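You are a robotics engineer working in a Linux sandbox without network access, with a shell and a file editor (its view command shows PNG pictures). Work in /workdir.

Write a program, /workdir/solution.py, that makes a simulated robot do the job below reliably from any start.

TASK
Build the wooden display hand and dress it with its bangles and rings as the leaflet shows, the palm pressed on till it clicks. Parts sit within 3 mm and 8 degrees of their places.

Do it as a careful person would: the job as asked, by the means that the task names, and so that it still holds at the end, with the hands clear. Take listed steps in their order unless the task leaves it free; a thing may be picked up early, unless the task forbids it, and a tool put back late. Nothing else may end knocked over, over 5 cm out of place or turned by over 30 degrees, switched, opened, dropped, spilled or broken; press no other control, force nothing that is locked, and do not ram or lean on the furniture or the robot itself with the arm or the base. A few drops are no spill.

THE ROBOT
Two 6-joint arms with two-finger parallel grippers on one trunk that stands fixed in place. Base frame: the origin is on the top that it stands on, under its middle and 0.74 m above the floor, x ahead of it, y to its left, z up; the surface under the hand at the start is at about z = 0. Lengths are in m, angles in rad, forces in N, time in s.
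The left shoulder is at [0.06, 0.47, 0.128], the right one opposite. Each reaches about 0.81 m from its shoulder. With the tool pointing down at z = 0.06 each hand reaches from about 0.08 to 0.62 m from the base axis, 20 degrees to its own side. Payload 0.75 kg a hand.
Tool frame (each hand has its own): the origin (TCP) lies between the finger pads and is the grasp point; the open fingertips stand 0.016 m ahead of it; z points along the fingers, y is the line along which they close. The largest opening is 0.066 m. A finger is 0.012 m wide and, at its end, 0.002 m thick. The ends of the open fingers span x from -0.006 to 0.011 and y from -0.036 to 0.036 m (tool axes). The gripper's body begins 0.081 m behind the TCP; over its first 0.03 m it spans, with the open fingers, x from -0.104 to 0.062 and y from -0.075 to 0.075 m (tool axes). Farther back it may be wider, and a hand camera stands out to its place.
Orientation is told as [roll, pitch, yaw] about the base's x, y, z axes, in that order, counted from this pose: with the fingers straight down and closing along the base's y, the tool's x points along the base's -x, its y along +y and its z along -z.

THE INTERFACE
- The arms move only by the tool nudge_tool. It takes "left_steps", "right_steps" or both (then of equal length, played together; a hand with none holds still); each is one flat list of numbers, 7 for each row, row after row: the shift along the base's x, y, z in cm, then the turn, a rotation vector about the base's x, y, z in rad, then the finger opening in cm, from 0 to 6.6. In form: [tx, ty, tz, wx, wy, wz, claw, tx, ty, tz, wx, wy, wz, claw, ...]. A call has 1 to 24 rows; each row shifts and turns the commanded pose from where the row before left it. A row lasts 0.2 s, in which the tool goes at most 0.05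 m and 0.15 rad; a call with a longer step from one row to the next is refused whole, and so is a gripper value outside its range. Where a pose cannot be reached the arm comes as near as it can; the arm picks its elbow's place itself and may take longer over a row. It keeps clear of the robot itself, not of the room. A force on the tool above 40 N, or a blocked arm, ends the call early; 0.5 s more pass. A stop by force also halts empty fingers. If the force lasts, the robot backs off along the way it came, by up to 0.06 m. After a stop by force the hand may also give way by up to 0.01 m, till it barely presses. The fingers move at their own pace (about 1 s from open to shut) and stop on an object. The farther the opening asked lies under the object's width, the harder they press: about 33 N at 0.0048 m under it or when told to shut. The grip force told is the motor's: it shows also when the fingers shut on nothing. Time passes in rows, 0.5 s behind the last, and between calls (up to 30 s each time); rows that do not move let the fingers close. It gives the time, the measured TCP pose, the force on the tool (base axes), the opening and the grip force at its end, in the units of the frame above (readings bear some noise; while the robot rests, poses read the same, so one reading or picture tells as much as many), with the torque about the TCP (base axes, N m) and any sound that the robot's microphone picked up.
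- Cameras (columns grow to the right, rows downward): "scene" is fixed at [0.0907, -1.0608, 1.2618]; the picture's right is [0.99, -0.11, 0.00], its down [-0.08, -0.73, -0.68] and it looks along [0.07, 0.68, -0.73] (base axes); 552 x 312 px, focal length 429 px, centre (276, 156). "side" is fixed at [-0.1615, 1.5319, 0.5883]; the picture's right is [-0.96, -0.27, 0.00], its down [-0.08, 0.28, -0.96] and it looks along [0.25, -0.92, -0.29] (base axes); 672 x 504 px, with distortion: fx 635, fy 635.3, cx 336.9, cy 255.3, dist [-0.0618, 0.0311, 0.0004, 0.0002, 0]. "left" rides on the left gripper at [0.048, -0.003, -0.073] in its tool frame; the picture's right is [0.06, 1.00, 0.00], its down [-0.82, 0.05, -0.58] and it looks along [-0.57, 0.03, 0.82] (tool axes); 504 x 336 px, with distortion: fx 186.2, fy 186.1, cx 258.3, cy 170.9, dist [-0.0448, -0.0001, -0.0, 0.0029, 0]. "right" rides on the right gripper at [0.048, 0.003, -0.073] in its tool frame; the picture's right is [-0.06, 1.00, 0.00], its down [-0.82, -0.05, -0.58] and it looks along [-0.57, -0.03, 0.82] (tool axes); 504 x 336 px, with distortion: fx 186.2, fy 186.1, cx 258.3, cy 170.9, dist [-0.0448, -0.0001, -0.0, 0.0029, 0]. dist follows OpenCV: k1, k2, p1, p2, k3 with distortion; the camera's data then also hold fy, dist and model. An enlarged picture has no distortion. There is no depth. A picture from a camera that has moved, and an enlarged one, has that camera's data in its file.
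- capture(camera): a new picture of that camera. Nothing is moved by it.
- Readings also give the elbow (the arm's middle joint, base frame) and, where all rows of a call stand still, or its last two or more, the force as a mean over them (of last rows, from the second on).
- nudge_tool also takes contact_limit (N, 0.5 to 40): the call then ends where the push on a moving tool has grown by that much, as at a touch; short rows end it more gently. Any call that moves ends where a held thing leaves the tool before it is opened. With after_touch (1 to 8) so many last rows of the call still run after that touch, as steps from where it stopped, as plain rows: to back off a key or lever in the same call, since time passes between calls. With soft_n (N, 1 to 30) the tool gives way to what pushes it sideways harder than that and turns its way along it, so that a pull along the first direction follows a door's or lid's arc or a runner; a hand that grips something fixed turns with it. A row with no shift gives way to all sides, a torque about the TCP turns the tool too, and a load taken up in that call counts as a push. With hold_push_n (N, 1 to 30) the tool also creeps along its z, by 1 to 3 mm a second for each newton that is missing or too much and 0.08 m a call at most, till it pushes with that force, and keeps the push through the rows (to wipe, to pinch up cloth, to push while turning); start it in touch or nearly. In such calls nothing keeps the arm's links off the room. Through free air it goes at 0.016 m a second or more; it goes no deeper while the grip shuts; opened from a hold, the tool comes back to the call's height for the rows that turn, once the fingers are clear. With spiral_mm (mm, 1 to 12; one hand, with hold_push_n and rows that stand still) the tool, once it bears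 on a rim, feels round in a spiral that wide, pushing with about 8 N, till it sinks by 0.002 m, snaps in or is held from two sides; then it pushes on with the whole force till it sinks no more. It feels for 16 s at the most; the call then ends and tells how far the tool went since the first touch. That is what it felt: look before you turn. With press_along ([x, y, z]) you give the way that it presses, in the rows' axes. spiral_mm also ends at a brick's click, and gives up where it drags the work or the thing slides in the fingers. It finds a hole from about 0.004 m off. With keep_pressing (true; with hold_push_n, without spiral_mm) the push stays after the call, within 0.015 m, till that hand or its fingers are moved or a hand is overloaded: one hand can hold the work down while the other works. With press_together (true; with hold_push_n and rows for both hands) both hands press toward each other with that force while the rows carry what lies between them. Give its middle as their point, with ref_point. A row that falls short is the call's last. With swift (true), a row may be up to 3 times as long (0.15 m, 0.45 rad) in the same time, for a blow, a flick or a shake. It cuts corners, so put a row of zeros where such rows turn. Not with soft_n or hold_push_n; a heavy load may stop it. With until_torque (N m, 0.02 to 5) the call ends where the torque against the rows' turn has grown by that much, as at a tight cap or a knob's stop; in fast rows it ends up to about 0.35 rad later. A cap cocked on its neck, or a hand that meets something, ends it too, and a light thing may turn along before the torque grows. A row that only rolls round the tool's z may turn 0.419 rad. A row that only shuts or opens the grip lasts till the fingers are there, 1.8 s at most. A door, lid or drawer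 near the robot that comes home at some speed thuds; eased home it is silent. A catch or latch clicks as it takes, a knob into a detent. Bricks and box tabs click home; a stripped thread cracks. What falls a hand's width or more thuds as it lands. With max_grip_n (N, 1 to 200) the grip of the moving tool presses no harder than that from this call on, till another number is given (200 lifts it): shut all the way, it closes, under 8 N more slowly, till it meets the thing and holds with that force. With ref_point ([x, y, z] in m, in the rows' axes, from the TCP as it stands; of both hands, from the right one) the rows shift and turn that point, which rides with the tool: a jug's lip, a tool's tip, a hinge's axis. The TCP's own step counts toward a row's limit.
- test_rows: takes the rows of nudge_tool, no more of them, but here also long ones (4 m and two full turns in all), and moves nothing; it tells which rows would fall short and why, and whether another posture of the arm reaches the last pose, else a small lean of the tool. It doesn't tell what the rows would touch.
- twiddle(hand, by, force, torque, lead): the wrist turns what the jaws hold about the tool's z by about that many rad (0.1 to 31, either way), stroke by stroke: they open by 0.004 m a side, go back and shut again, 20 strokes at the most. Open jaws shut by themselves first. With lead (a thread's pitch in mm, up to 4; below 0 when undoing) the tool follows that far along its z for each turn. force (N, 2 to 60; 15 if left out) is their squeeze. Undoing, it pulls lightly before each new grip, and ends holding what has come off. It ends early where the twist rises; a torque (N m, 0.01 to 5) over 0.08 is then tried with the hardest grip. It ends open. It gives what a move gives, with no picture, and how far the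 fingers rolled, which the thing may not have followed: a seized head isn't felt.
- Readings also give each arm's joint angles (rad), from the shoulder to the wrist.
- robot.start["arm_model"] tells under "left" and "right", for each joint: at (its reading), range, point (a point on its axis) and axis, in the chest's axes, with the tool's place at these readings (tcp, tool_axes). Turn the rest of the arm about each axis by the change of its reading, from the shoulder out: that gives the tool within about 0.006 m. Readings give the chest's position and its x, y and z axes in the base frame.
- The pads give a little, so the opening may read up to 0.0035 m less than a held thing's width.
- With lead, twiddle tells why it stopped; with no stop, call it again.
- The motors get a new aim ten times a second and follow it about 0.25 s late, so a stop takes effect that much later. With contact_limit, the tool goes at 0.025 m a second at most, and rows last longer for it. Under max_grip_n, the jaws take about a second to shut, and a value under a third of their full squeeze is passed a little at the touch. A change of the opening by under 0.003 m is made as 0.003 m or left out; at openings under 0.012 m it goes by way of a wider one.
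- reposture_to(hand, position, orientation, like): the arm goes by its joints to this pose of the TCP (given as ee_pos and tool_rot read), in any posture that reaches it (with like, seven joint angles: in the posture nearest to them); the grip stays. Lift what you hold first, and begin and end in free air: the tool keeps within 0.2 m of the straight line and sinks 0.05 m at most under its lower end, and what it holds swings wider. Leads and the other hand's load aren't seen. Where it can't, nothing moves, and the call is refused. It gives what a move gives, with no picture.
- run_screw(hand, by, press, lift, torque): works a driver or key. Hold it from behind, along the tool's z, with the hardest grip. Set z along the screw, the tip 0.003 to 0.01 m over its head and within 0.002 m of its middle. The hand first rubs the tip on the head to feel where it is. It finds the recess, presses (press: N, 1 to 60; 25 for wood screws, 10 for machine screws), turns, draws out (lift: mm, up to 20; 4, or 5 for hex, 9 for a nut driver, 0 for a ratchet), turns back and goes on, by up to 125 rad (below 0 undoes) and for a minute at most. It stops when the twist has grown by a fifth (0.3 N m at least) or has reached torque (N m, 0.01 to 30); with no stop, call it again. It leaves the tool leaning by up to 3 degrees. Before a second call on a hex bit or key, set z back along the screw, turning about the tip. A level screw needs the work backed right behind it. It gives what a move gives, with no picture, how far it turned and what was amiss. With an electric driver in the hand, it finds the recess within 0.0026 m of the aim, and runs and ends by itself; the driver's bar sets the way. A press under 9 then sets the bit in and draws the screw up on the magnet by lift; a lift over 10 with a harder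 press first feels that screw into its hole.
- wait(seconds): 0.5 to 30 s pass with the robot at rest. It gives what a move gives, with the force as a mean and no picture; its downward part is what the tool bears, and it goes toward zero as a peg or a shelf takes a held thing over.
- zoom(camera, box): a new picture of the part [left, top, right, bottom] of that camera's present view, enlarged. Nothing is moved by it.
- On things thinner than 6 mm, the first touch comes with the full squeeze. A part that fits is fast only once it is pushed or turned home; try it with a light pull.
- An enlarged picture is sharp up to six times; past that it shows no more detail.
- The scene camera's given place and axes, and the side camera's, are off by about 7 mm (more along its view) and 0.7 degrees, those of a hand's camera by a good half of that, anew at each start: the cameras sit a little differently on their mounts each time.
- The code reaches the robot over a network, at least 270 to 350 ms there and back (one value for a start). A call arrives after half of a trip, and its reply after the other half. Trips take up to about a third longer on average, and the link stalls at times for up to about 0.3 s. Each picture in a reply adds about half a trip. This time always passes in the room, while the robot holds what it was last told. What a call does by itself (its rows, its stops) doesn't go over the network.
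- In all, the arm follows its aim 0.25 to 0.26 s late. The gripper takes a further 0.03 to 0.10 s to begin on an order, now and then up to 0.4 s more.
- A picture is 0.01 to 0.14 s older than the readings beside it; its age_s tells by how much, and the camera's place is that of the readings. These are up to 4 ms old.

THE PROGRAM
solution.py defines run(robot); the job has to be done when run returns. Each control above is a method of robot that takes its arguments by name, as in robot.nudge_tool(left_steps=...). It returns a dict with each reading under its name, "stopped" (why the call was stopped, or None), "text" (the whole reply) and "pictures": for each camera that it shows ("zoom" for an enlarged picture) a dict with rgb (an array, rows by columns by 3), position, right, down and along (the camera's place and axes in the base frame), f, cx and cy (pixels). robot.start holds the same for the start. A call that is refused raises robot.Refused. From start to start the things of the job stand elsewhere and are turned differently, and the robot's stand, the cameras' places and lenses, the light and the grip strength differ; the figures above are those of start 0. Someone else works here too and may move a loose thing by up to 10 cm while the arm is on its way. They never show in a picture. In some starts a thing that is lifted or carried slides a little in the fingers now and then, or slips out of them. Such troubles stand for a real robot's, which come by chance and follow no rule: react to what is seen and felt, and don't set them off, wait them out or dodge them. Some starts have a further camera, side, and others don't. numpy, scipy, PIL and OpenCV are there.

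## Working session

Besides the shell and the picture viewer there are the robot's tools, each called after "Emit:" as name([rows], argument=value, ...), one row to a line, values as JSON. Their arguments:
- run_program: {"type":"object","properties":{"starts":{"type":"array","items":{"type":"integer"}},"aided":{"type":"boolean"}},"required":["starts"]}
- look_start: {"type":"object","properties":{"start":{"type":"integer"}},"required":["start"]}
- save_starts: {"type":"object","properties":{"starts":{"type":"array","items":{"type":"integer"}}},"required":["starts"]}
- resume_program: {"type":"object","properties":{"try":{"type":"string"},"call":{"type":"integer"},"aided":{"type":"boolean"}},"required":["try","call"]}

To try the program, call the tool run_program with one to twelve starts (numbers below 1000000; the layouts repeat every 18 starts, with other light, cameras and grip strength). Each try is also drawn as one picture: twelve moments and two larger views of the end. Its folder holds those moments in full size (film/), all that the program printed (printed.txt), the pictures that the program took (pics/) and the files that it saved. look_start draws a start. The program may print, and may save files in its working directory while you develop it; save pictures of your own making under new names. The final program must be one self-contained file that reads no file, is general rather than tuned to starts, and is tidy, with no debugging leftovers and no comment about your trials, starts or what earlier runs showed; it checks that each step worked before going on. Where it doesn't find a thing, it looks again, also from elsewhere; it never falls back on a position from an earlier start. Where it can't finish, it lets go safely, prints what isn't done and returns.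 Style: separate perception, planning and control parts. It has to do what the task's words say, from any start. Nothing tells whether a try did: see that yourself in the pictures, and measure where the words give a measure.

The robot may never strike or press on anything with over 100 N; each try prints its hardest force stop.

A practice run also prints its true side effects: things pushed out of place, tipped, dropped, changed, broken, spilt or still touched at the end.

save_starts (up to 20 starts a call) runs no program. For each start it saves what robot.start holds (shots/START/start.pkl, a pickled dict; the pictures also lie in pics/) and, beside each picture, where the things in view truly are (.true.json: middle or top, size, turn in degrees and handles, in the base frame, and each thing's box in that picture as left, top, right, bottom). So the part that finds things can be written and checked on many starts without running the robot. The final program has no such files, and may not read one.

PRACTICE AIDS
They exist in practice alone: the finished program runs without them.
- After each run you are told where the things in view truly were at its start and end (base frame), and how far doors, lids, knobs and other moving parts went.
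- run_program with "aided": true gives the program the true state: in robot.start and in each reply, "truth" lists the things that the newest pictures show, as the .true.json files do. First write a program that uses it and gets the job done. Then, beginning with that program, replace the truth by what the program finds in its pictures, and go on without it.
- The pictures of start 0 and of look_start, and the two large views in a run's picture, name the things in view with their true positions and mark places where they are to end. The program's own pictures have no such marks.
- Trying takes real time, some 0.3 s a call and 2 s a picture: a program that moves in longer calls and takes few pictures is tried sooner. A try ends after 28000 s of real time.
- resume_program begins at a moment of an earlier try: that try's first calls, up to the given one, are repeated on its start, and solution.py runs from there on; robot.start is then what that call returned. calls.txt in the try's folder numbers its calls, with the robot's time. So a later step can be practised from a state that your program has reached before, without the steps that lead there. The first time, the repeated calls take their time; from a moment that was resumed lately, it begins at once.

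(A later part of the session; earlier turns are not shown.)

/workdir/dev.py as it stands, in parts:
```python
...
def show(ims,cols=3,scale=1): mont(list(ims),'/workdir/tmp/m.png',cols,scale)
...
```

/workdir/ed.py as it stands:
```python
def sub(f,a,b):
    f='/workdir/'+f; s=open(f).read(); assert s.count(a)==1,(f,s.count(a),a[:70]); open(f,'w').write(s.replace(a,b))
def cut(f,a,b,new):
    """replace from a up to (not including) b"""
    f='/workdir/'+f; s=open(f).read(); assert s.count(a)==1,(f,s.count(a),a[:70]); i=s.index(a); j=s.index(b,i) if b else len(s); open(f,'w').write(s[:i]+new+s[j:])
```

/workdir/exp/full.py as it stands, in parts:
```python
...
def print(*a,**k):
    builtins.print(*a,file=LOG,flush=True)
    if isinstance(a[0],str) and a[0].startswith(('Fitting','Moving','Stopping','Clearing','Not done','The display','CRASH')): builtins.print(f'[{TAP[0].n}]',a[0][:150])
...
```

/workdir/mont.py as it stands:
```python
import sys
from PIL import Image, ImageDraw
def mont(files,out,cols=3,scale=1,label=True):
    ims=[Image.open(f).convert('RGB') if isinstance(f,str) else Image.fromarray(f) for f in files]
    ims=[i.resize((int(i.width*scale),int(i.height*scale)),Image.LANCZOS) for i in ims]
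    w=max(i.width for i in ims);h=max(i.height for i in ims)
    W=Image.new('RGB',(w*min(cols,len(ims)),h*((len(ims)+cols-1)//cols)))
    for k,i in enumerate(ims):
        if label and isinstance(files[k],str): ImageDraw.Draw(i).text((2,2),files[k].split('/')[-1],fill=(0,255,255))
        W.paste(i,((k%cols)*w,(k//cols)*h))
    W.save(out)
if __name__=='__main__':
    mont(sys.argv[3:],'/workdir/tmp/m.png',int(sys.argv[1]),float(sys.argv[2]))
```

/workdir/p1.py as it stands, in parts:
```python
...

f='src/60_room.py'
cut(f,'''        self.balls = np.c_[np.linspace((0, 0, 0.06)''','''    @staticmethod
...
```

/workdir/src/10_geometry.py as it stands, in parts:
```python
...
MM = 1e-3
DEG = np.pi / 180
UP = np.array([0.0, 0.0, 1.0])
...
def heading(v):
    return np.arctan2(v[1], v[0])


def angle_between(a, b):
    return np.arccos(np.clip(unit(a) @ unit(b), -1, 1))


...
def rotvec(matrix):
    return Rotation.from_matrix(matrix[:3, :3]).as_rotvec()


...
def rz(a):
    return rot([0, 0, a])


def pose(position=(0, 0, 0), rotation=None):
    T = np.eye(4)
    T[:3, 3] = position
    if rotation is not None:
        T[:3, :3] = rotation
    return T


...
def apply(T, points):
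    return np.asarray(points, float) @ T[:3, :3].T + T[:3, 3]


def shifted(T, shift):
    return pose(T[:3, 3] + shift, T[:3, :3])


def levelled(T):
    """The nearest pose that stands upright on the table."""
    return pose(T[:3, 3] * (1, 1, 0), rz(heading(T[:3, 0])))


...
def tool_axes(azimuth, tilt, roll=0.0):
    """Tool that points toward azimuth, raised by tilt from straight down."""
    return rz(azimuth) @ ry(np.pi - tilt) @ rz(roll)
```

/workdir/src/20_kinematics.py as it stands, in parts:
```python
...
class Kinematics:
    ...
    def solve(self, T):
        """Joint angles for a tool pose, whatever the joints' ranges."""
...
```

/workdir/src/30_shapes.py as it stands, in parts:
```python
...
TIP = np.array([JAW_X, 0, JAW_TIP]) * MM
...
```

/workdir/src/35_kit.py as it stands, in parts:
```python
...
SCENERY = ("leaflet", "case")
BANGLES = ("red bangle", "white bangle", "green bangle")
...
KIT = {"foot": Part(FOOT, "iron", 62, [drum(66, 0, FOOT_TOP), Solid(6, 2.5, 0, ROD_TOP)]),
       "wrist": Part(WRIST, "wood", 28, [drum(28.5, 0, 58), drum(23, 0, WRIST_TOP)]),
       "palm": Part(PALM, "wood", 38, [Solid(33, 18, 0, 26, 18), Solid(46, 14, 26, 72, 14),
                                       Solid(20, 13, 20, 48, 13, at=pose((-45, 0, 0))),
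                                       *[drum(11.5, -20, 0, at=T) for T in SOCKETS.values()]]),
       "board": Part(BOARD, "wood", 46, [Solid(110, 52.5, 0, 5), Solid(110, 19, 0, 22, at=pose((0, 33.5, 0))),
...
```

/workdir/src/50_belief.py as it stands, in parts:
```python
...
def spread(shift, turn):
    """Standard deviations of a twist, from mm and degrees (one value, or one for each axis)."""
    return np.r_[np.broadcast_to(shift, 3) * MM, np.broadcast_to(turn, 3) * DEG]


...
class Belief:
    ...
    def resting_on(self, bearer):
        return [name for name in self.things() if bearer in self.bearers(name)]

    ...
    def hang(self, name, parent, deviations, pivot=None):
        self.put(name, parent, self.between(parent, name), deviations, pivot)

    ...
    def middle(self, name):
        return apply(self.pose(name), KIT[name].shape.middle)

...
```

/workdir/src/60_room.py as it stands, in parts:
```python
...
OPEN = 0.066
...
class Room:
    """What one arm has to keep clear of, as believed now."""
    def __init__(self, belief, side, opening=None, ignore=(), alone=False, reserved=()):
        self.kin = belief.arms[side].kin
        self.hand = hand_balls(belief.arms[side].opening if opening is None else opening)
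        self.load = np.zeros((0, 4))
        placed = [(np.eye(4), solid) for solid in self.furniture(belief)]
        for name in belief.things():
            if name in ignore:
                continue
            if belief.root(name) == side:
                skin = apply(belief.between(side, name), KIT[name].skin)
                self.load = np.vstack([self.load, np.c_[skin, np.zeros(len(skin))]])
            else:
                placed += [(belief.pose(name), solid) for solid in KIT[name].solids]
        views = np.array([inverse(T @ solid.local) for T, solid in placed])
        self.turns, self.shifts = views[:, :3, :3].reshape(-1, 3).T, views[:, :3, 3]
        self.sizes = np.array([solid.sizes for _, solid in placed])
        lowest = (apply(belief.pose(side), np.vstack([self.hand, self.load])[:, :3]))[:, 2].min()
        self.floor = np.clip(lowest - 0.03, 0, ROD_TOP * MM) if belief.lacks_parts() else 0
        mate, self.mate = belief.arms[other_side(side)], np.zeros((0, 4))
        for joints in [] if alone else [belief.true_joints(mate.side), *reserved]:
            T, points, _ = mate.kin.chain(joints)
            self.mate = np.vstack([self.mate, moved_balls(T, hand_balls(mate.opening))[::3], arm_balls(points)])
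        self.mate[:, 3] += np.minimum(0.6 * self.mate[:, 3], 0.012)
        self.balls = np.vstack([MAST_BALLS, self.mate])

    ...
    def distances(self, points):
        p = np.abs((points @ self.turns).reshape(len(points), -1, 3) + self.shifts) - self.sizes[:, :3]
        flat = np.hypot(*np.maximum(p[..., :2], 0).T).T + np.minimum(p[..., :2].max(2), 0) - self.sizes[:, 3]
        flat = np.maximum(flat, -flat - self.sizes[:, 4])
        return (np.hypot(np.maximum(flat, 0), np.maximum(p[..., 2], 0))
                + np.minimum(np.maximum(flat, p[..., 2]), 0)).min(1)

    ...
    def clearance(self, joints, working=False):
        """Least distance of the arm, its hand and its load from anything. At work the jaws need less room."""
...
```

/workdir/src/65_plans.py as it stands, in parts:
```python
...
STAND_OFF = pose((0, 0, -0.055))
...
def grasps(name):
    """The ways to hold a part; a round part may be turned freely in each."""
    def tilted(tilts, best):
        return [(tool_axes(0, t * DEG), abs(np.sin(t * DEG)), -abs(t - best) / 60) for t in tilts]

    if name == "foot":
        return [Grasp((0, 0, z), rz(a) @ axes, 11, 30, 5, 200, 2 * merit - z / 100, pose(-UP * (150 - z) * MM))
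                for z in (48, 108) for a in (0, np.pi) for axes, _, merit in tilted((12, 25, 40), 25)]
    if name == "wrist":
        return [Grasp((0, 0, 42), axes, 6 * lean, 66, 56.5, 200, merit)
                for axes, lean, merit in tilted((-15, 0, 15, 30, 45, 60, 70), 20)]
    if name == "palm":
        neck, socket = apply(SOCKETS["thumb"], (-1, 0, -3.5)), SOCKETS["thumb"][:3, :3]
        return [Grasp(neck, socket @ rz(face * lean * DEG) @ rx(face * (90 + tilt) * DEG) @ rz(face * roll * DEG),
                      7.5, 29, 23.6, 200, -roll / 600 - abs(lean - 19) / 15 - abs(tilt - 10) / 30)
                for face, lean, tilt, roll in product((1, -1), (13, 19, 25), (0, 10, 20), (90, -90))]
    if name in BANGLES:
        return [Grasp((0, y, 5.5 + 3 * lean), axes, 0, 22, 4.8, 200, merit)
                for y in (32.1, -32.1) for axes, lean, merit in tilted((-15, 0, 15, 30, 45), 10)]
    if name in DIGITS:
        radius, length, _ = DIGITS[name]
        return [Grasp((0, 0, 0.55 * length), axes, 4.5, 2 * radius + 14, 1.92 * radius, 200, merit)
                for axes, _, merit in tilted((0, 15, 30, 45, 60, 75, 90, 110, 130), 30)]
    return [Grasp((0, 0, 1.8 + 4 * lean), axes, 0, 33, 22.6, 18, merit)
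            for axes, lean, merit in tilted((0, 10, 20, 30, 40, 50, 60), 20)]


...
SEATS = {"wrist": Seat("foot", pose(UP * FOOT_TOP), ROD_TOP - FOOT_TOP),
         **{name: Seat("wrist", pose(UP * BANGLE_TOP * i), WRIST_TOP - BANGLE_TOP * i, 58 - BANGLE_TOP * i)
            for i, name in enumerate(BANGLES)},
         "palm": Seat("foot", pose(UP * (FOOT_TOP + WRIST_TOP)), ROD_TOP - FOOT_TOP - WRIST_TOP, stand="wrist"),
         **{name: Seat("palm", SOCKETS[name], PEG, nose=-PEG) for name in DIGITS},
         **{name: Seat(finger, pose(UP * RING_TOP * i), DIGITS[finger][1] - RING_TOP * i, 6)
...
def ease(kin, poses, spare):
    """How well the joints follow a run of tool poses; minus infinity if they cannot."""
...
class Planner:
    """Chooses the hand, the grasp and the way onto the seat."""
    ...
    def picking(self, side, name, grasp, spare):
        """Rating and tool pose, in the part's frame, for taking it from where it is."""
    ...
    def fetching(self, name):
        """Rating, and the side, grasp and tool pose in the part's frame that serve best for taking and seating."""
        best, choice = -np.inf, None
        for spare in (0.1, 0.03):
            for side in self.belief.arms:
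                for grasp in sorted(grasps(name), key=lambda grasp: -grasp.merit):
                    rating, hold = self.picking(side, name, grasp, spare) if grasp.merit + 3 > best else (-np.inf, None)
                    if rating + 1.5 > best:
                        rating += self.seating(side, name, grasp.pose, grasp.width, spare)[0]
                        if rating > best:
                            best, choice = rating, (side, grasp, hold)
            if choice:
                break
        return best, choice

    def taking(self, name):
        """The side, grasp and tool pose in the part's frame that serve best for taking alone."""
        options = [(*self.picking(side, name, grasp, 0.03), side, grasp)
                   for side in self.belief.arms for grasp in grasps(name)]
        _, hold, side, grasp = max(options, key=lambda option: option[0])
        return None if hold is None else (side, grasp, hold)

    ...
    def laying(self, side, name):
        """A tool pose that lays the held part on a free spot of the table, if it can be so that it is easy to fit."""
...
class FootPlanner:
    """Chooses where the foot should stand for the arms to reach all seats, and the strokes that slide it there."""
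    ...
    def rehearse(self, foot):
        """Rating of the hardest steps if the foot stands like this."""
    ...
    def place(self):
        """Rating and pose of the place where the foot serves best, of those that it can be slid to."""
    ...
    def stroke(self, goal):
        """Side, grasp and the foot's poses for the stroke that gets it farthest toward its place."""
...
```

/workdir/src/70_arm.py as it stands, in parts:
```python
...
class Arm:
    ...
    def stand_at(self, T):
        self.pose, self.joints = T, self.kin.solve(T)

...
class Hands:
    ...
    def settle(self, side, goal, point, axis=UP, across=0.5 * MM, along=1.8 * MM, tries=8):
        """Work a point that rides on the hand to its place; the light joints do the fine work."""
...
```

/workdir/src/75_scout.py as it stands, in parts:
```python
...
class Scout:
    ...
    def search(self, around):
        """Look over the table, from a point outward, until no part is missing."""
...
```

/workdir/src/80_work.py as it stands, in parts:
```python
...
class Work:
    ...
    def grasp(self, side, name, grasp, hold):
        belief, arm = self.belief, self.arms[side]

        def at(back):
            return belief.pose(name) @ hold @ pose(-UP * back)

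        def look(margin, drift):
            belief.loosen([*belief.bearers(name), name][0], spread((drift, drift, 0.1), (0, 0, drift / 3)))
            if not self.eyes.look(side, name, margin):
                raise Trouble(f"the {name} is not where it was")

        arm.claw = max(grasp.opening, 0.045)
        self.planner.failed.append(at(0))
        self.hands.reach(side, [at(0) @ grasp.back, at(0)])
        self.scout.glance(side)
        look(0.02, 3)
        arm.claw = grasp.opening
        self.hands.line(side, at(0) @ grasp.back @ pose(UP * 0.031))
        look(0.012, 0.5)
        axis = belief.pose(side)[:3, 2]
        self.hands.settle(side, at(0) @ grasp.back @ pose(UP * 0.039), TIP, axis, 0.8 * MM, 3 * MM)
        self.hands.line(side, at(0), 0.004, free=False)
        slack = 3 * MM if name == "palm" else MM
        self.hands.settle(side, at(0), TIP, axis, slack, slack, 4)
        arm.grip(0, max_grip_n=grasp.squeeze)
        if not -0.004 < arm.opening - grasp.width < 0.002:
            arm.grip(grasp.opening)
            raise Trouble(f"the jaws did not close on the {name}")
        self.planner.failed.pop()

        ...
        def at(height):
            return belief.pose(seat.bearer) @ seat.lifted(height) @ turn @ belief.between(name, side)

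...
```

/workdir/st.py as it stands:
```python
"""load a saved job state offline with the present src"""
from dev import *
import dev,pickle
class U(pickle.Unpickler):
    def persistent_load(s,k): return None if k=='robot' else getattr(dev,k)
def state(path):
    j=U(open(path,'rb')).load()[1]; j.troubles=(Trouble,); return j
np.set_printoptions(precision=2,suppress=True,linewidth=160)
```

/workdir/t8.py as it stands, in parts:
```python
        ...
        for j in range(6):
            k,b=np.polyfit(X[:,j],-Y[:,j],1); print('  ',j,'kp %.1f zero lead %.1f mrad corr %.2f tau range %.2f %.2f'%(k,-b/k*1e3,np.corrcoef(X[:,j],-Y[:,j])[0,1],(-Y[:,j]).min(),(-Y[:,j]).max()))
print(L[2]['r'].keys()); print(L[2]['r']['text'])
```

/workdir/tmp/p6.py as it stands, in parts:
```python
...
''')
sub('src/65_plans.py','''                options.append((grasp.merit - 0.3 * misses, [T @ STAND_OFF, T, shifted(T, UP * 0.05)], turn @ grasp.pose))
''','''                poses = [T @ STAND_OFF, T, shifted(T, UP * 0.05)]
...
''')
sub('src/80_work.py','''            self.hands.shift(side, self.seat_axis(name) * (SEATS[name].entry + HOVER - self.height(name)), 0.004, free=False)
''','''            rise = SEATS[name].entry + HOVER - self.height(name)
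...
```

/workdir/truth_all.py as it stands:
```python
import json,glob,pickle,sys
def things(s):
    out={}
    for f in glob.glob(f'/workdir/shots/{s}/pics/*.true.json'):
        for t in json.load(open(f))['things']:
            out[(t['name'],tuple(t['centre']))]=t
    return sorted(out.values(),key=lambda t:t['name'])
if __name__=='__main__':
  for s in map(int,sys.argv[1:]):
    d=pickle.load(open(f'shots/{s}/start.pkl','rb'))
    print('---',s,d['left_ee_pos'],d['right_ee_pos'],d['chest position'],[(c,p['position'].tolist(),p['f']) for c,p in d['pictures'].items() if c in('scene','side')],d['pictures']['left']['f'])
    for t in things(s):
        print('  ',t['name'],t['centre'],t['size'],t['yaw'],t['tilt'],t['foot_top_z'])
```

```bash
cd /workdir && python3 - <<'E'
from ed import *
sub('src/65_plans.py','(-1, 0, -3.5)','(-1, 0, -4)')
sub('src/65_plans.py','7.5, 29, 23.6','6.6, 29, 23.6')
sub('src/80_work.py','''        slack = 3 * MM if name == "palm" else MM
        self.hands.settle(side, at(0), TIP, axis, slack, slack, 4)
''','''        self.hands.settle(side, at(0), TIP, axis, MM, 1.5 * MM if name == "palm" else MM, 4)
''')
E
ls runs/032_start5004/*.pkl; grep -l "'case \[" runs/0[23]*/log.txt | wc -l; ls runs/0{24,25,26,29,32}*/log.txt | wc -l; cat > t26.py <<'E'
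from st import *
import glob
f=sorted(glob.glob('runs/032_start5004/state*.pkl'),key=lambda f:int(f.split('state')[1][:-4]))[-1]
j=state(f); B=j.belief; print(B.pose('case')[:3,3],rotvec(B.pose('case'))/DEG, B.pose('case')[:3,2])
def rep():
  for g in grasps('palm'):
    T=B.pose('palm')@g.pose
    if T[2,2]>0: continue
    room=Room(B,'right',g.opening,['palm'],True); P=[T@STAND_OFF,T,shifted(T,UP*.05)]
    e=ease(room.kin,P,0.03)
    if np.isfinite(e): print('%.2f %.2f'%(g.merit,e),np.array([room.clearance(room.kin.solve(x),True) for x in P])*1e3,end=' | ')
  print()
rep(); B.locals['case']=pose((.56,-.44,0),rz(-87*DEG)); rep(); B.missing.append('case'); rep()
E
python3 t26.py
```

```text
runs/032_start5004/moves.pkl
runs/032_start5004/state111.pkl
runs/032_start5004/state146.pkl
runs/032_start5004/state186.pkl
runs/032_start5004/state37.pkl
runs/032_start5004/state77.pkl
15
36
[ 0.54 -0.44  0.01] [ -4.49   4.19 -87.36] [0.1  0.01 1.  ]
-0.88 1.34 [54.68  4.26 51.77] | -0.58 1.44 [54.13  0.93 50.28] | -0.55 1.35 [51.01 -2.26 47.64] | -0.25 1.46 [49.81 -3.52 45.41] | -0.88 1.34 [35.48 -2.74 40.36] | -0.58 1.45 [47.64 -4.22 41.26] | -0.48 1.34 [45.21 -6.65 42.2 ] | -0.18 1.43 [45.   -8.69 41.24] | -0.15 1.35 [ 41.91 -10.77  39.  ] | 0.15 1.45 [ 40.   -12.71  37.06] | -0.48 1.27 [ 32.22 -10.22  34.16] | -0.18 1.36 [ 36.12 -13.72  32.21] | -0.88 1.33 [ 32.54 -16.59  32.36] | -0.58 1.42 [ 28.6  -17.77  32.  ] | -0.55 1.34 [ 26.69 -19.79  29.98] | -0.25 1.44 [ 25.63 -20.23  28.09] | -0.88 1.12 [ 24.59 -19.25  25.02] | -0.58 1.21 [ 23.78 -19.41  22.63] | 
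-0.88 1.34 [61.27 18.01 62.31] | -0.58 1.44 [64.97 14.29 62.27] | -0.55 1.35 [53.6  10.61 55.49] | -0.25 1.46 [58.69  6.63 56.28] | -0.88 1.34 [35.48  3.82 40.36] | -0.58 1.45 [53.23  4.65 50.08] | -0.48 1.34 [55.5   7.13 54.27] | -0.18 1.43 [54.71  3.61 52.63] | -0.15 1.35 [49.45  0.31 49.96] | 0.15 1.45 [48.29 -2.61 47.39] | -0.48 1.27 [32.22 -5.92 37.36] | -0.18 1.36 [41.13 -4.33 40.73] | -0.88 1.33 [43.88 -3.92 43.87] | -0.58 1.42 [43.09 -7.25 42.63] | -0.55 1.34 [39.25 -9.73 40.27] | -0.25 1.44 [ 36.84 -12.13  37.87] | -0.88 1.12 [ 28.83 -15.47  34.31] | -0.58 1.21 [ 28.28 -13.23  30.92] | 
-0.88 1.34 [61.27 23.7  62.31] | -0.58 1.44 [70.77 23.65 71.77] | -0.55 1.35 [53.6  21.03 55.49] | -0.25 1.46 [65.   20.88 66.45] | -0.88 1.34 [35.48 19.18 40.36] | -0.58 1.45 [58.35 18.95 60.48] | -0.48 1.34 [57.94 18.11 59.22] | -0.18 1.43 [67.32 18.07 68.61] | -0.15 1.35 [49.45 15.52 52.55] | 0.15 1.45 [61.53 15.38 63.31] | -0.48 1.27 [32.22 13.74 37.36] | -0.18 1.36 [54.9  13.51 57.41] | -0.88 1.33 [54.38 12.97 55.95] | -0.58 1.42 [63.65 12.93 65.28] | -0.55 1.34 [45.01 10.49 48.86] | -0.25 1.44 [57.81 10.36 59.97] | -0.88 1.12 [28.83  8.79 34.31] | -0.58 1.21 [51.18  8.57 54.14] | 
```

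```bash
cd /workdir && nproc; cat > t27.py <<'E'
from st import *
import glob,re
from truth_all import things
ims=[]
for d in sorted(glob.glob('runs/0[23][2569]_*')):
    fs=sorted(glob.glob(d+'/state*.pkl'),key=lambda f:int(f.split('state')[1][:-4]))
    if len(fs)<5: continue
    try: B=state(fs[4]).belief
    except Exception as e: continue
    tr=things(int(d.split('start')[1])%18); out=''
    for n,k in (('case','case'),('leaflet','leaflet')):
        t=[t for t in tr if k in t['name']]
        if n in B and t: out+=f" {n} {((B.pose(n)[:3,3]-(*t[0]['centre'][:2],0))*1e3).round()} tilt {angle_between(B.pose(n)[:3,2],UP)/DEG:.0f}"
    if 'case' in B:
        print(d[5:],out)
        m=[l for l in open(d+'/log.txt') if 'GUESS case' in l][-1]; ims.append(d+'/v%04d.png'%int(re.search(r'\[(\d+)\]',m).group(1)))
show([cv2.imread(f)[...,::-1] for f in ims[-6:]],3,0.85)
E
python3 t27.py
```

```text
2
025_start108  case [-6. -4.  4.] tilt 1
025_start111  case [ 6. -1.  3.] tilt 1
025_start113  leaflet [ 6.  1. -6.] tilt 1
025_start114  case [4. 3. 2.] tilt 1
025_start118  leaflet [-1.  3.  7.] tilt 4
026_start125  case [ 13. -17.  -9.] tilt 2 leaflet [-6.  1.  7.] tilt 4
026_start136  leaflet [-2.  2.  5.] tilt 4
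029_start126  case [-6. -5.  3.] tilt 1
032_start148  leaflet [-1.  8. -4.] tilt 1
032_start2001  case [-11. 772.  36.] tilt 4
032_start5004  case [-16.  -5.   6.] tilt 6
```

View /workdir/tmp/m.png

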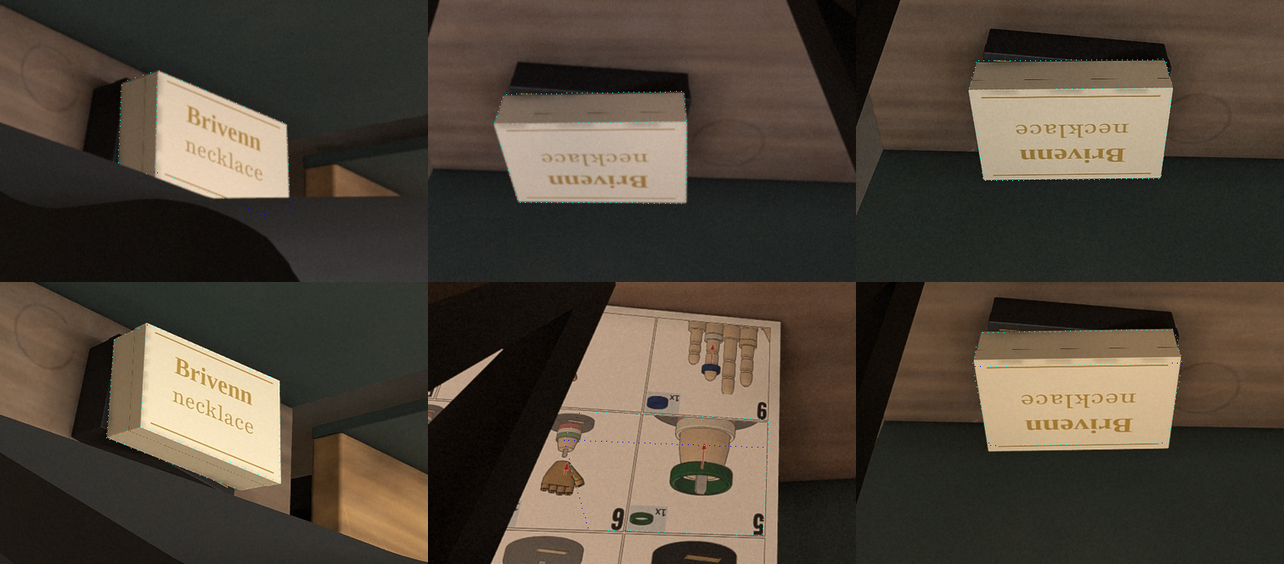

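```bash
cd /workdir && python3 - <<'E'
from ed import *
sub('src/60_room.py','''                placed += [(belief.pose(name), solid) for solid in KIT[name].solids]
''','''                T = levelled(belief.pose(name)) if name in SCENERY else belief.pose(name)
                placed += [(T, solid) for solid in KIT[name].solids]
''')
sub('src/65_plans.py','for spare in (0.1, 0.03):','for spare in (0.1, 0.03, 0.0):')
sub('src/65_plans.py','self.picking(side, name, grasp, 0.03), side, grasp)','self.picking(side, name, grasp, 0.0), side, grasp)')
E
python3 t26.py | head -1 | cut -c1-220
cat > t28.py <<'E'
from st import *
import glob,sys,time
S={}
for d in sorted(glob.glob('runs/0[23][2569]_*')):
    fs=sorted(glob.glob(d+'/state*.pkl'),key=lambda f:int(f.split('state')[1][:-4]))
    if len(fs)>4 and int(d[5:8])>24: S[int(d.split('start')[1])%18]=fs[0]
def free(B,n):
    room=Room(B,'left',None,[n,*B.resting_on(n)],True); P=apply(B.pose(n),KIT[n].skin)
    m=B.middle(n)
    return room.distances(P).min()>0.025 and 0.0<m[0]<0.57 and abs(m[1])<0.5
for seed in range(int(sys.argv[1]),int(sys.argv[2])):
    rng=np.random.default_rng(seed); lay=sorted(S)[seed%len(S)]; j=state(S[lay]); B=j.belief; P=Planner(B); t0=time.time(); out=[]
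    def park(s):
        k=j.arms[s].kin; y=np.sign(k.shoulder[1]); j.arms[s].stand_at(pose(k.shoulder+(0.22,-0.02*y,0.15),tool_axes(-0.1*y,0))); j.arms[s].opening=OPEN
    for s in j.arms: park(s); B.errors[s]=np.zeros(18)
    for n in ('foot','palm','wrist',*BANGLES,'thumb','board'):
        T=B.locals[n]
        for _ in range(60):
            m=apply(T,KIT[n].shape.middle); a=rng.uniform(-np.pi,np.pi)*(0.1 if n=='board' else 1)
            B.locals[n]=pose(m+rz(rng.uniform(0,7))[:,0]*rng.uniform(0,.1),rz(a))@pose(-m)@T
            if free(B,n): break
        else: B.locals[n]=T
    def foot():
        fp=FootPlanner(B); r,goal=fp.place()
        for _ in range(6):
            if fp.rehearse(levelled(B.pose('foot')))>=r or not (st:=fp.stroke(goal)): break
            B.locals['foot']=st[3]
    foot()
    for n,seat in SEATS.items():
        c=P.fetching(n)[1]
        if not c and n=='palm': foot(); c=P.fetching(n)[1]; out.append('refoot')
        for _ in range(2):
            if c: break
            t=P.taking(n)
            if not t: out.append(f'NOTAKE {n} {B.middle(n)[:2]} {heading(B.pose(n)[:3,0])/DEG:.0f}'); break
            j.arms[t[0]].stand_at(B.pose(n)@t[2]); j.arms[t[0]].opening=t[1].width; B.hang(n,t[0],spread(0,0)); T=P.laying(t[0],n)
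            if T is not None: j.arms[t[0]].stand_at(T)
            B.hang(n,None,spread(0,0)); park(t[0]); c=P.fetching(n)[1]; out.append('relay '+n)
        if not c: out.append(f'FAIL {n} foot {B.middle("foot")[:2]} {heading(B.pose("foot")[:3,0])/DEG:.0f}')
        B.locals[n],B.parents[n]=seat.pose,seat.bearer
    print(seed,lay,'%.0fs'%(time.time()-t0),out,flush=True)
E
export OMP_NUM_THREADS=1 OPENBLAS_NUM_THREADS=1; (timeout 560 python3 t28.py 0 60 > tmp/mc0.txt 2>&1 & timeout 560 python3 t28.py 60 120 > tmp/mc1.txt 2>&1; wait); cat tmp/mc?.txt | wc -l; grep -hv '\[\]' tmp/mc?.txt | cut -c1-200
```

```text
[ 0.54 -0.44  0.01] [ -4.49   4.19 -87.36] [0.1  0.01 1.  ]
120
13 16 14s ['refoot', 'NOTAKE palm [ 0.51 -0.2 ] -149', 'FAIL palm foot [ 0.36 -0.04] 59']
44 17 13s ['refoot', 'NOTAKE palm [ 0.44 -0.15] -180', 'FAIL palm foot [0.31 0.06] -127']
74 17 12s ['refoot', 'NOTAKE palm [ 0.42 -0.08] -151', 'FAIL palm foot [0.34 0.08] -127']
107 2 13s ['refoot', 'NOTAKE palm [ 0.53 -0.2 ] 176', 'FAIL palm foot [ 0.2  -0.09] 145']
```

```bash
cd /workdir && ls && cat build.sh && wc -l src/*.py && cat ends.py
```

```text
__pycache__
bak
build.sh
dev.py
ed.py
ends.py
exp
lg.sh
mont.py
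p1.py
p2.py
p3.py
pics
runs
shapefit.py
shots
slides.sh
solution.py
src
st.py
start0
t1.py
t10.py
t11.py
t12.py
t13.py
t14.py
t15.py
t16.py
t17.py
t18.py
t19.py
t2.py
t20.py
t21.py
t22.py
t23.py
t24.py
t25.py
t26.py
t27.py
t28.py
t3.py
t4.py
t5.py
t6.py
t7.py
t8.py
t9.py
tmp
truth_all.py
#!/bin/bash
cd /workdir; cat src/*.py $@ > solution.py; python3 -c "import ast;ast.parse(open('/workdir/solution.py').read())"
   112 src/10_geometry.py
    65 src/20_kinematics.py
   157 src/30_shapes.py
    46 src/35_kit.py
   214 src/40_pictures.py
    73 src/45_table.py
   179 src/50_belief.py
   108 src/55_eyes.py
   225 src/57_finder.py
   167 src/60_room.py
   261 src/65_plans.py
   245 src/70_arm.py
   155 src/75_scout.py
   210 src/80_work.py
   180 src/90_job.py
  2397 total
"""end views of runs: review pictures"""
import sys,glob,cv2,numpy as np
from mont import mont
ims=[]
for d in sorted(glob.glob(f'runs/{sys.argv[1]}_*')):
    fs=sorted((f for f in glob.glob(d+'/pics/*.png')),key=lambda f:int(f.split('/')[-1].split('_')[0]))
    calls=[l.split()[3] for l in open(d+'/calls.txt')]
    pc=[i for i,c in enumerate(calls) if c in('capture','zoom')]
    k=max([j for j in range(len(pc)-11) if pc[j+11]-pc[j]==11],default=len(pc)-12); off=len(fs)-len(pc)
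    a=[cv2.imread(fs[off+k+j])[...,::-1] for j in (0,6)]
    im=np.hstack([cv2.resize(x[:,84:420],(190,190),interpolation=cv2.INTER_AREA) for x in a]).copy(); cv2.putText(im,d.split('start')[1],(2,12),0,0.45,(255,255,0)); ims.append(im)
mont(ims,'tmp/m.png',3,1)
```

```bash
cd /workdir && cat t26.py && python3 t26.py 2>&1 | tail -20
```

```text
from st import *
import glob
f=sorted(glob.glob('runs/032_start5004/state*.pkl'),key=lambda f:int(f.split('state')[1][:-4]))[-1]
j=state(f); B=j.belief; print(B.pose('case')[:3,3],rotvec(B.pose('case'))/DEG, B.pose('case')[:3,2])
def rep():
  for g in grasps('palm'):
    T=B.pose('palm')@g.pose
    if T[2,2]>0: continue
    room=Room(B,'right',g.opening,['palm'],True); P=[T@STAND_OFF,T,shifted(T,UP*.05)]
    e=ease(room.kin,P,0.03)
    if np.isfinite(e): print('%.2f %.2f'%(g.merit,e),np.array([room.clearance(room.kin.solve(x),True) for x in P])*1e3,end=' | ')
  print()
rep(); B.locals['case']=pose((.56,-.44,0),rz(-87*DEG)); rep(); B.missing.append('case'); rep()
[ 0.54 -0.44  0.01] [ -4.49   4.19 -87.36] [0.1  0.01 1.  ]
-0.88 1.34 [61.27 12.19 62.  ] | -0.58 1.44 [64.93 11.1  61.1 ] | -0.55 1.35 [53.6   8.64 55.49] | -0.25 1.46 [59.11  6.71 56.31] | -0.88 1.34 [35.48  5.31 40.36] | -0.58 1.45 [54.86  5.75 51.  ] | -0.48 1.34 [55.5   3.06 53.06] | -0.18 1.43 [54.71  2.26 52.26] | -0.15 1.35 [49.45 -0.14 49.86] | 0.15 1.45 [48.32 -2.61 47.39] | -0.48 1.27 [32.22 -4.65 37.36] | -0.18 1.36 [42.61 -3.73 41.5 ] | -0.88 1.33 [43.88 -6.6  43.4 ] | -0.58 1.42 [36.64 -7.39 42.61] | -0.55 1.34 [33.32 -9.73 40.27] | -0.25 1.44 [ 33.28 -12.13  37.87] | -0.88 1.12 [ 28.83 -14.55  34.31] | -0.58 1.21 [ 29.56 -13.23  31.52] | 
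-0.88 1.34 [61.27 18.01 62.31] | -0.58 1.44 [64.97 14.29 62.27] | -0.55 1.35 [53.6  10.61 55.49] | -0.25 1.46 [58.69  6.63 56.28] | -0.88 1.34 [35.48  3.82 40.36] | -0.58 1.45 [53.23  4.65 50.08] | -0.48 1.34 [55.5   7.13 54.27] | -0.18 1.43 [54.71  3.61 52.63] | -0.15 1.35 [49.45  0.31 49.96] | 0.15 1.45 [48.29 -2.61 47.39] | -0.48 1.27 [32.22 -5.92 37.36] | -0.18 1.36 [41.13 -4.33 40.73] | -0.88 1.33 [43.88 -3.92 43.87] | -0.58 1.42 [43.09 -7.25 42.63] | -0.55 1.34 [39.25 -9.73 40.27] | -0.25 1.44 [ 36.84 -12.13  37.87] | -0.88 1.12 [ 28.83 -15.47  34.31] | -0.58 1.21 [ 28.28 -13.23  30.92] | 
-0.88 1.34 [61.27 23.7  62.31] | -0.58 1.44 [70.77 23.65 71.77] | -0.55 1.35 [53.6  21.03 55.49] | -0.25 1.46 [65.   20.88 66.45] | -0.88 1.34 [35.48 19.18 40.36] | -0.58 1.45 [58.35 18.95 60.48] | -0.48 1.34 [57.94 18.11 59.22] | -0.18 1.43 [67.32 18.07 68.61] | -0.15 1.35 [49.45 15.52 52.55] | 0.15 1.45 [61.53 15.38 63.31] | -0.48 1.27 [32.22 13.74 37.36] | -0.18 1.36 [54.9  13.51 57.41] | -0.88 1.33 [54.38 12.97 55.95] | -0.58 1.42 [63.65 12.93 65.28] | -0.55 1.34 [45.01 10.49 48.86] | -0.25 1.44 [57.81 10.36 59.97] | -0.88 1.12 [28.83  8.79 34.31] | -0.58 1.21 [51.18  8.57 54.14] | 
```

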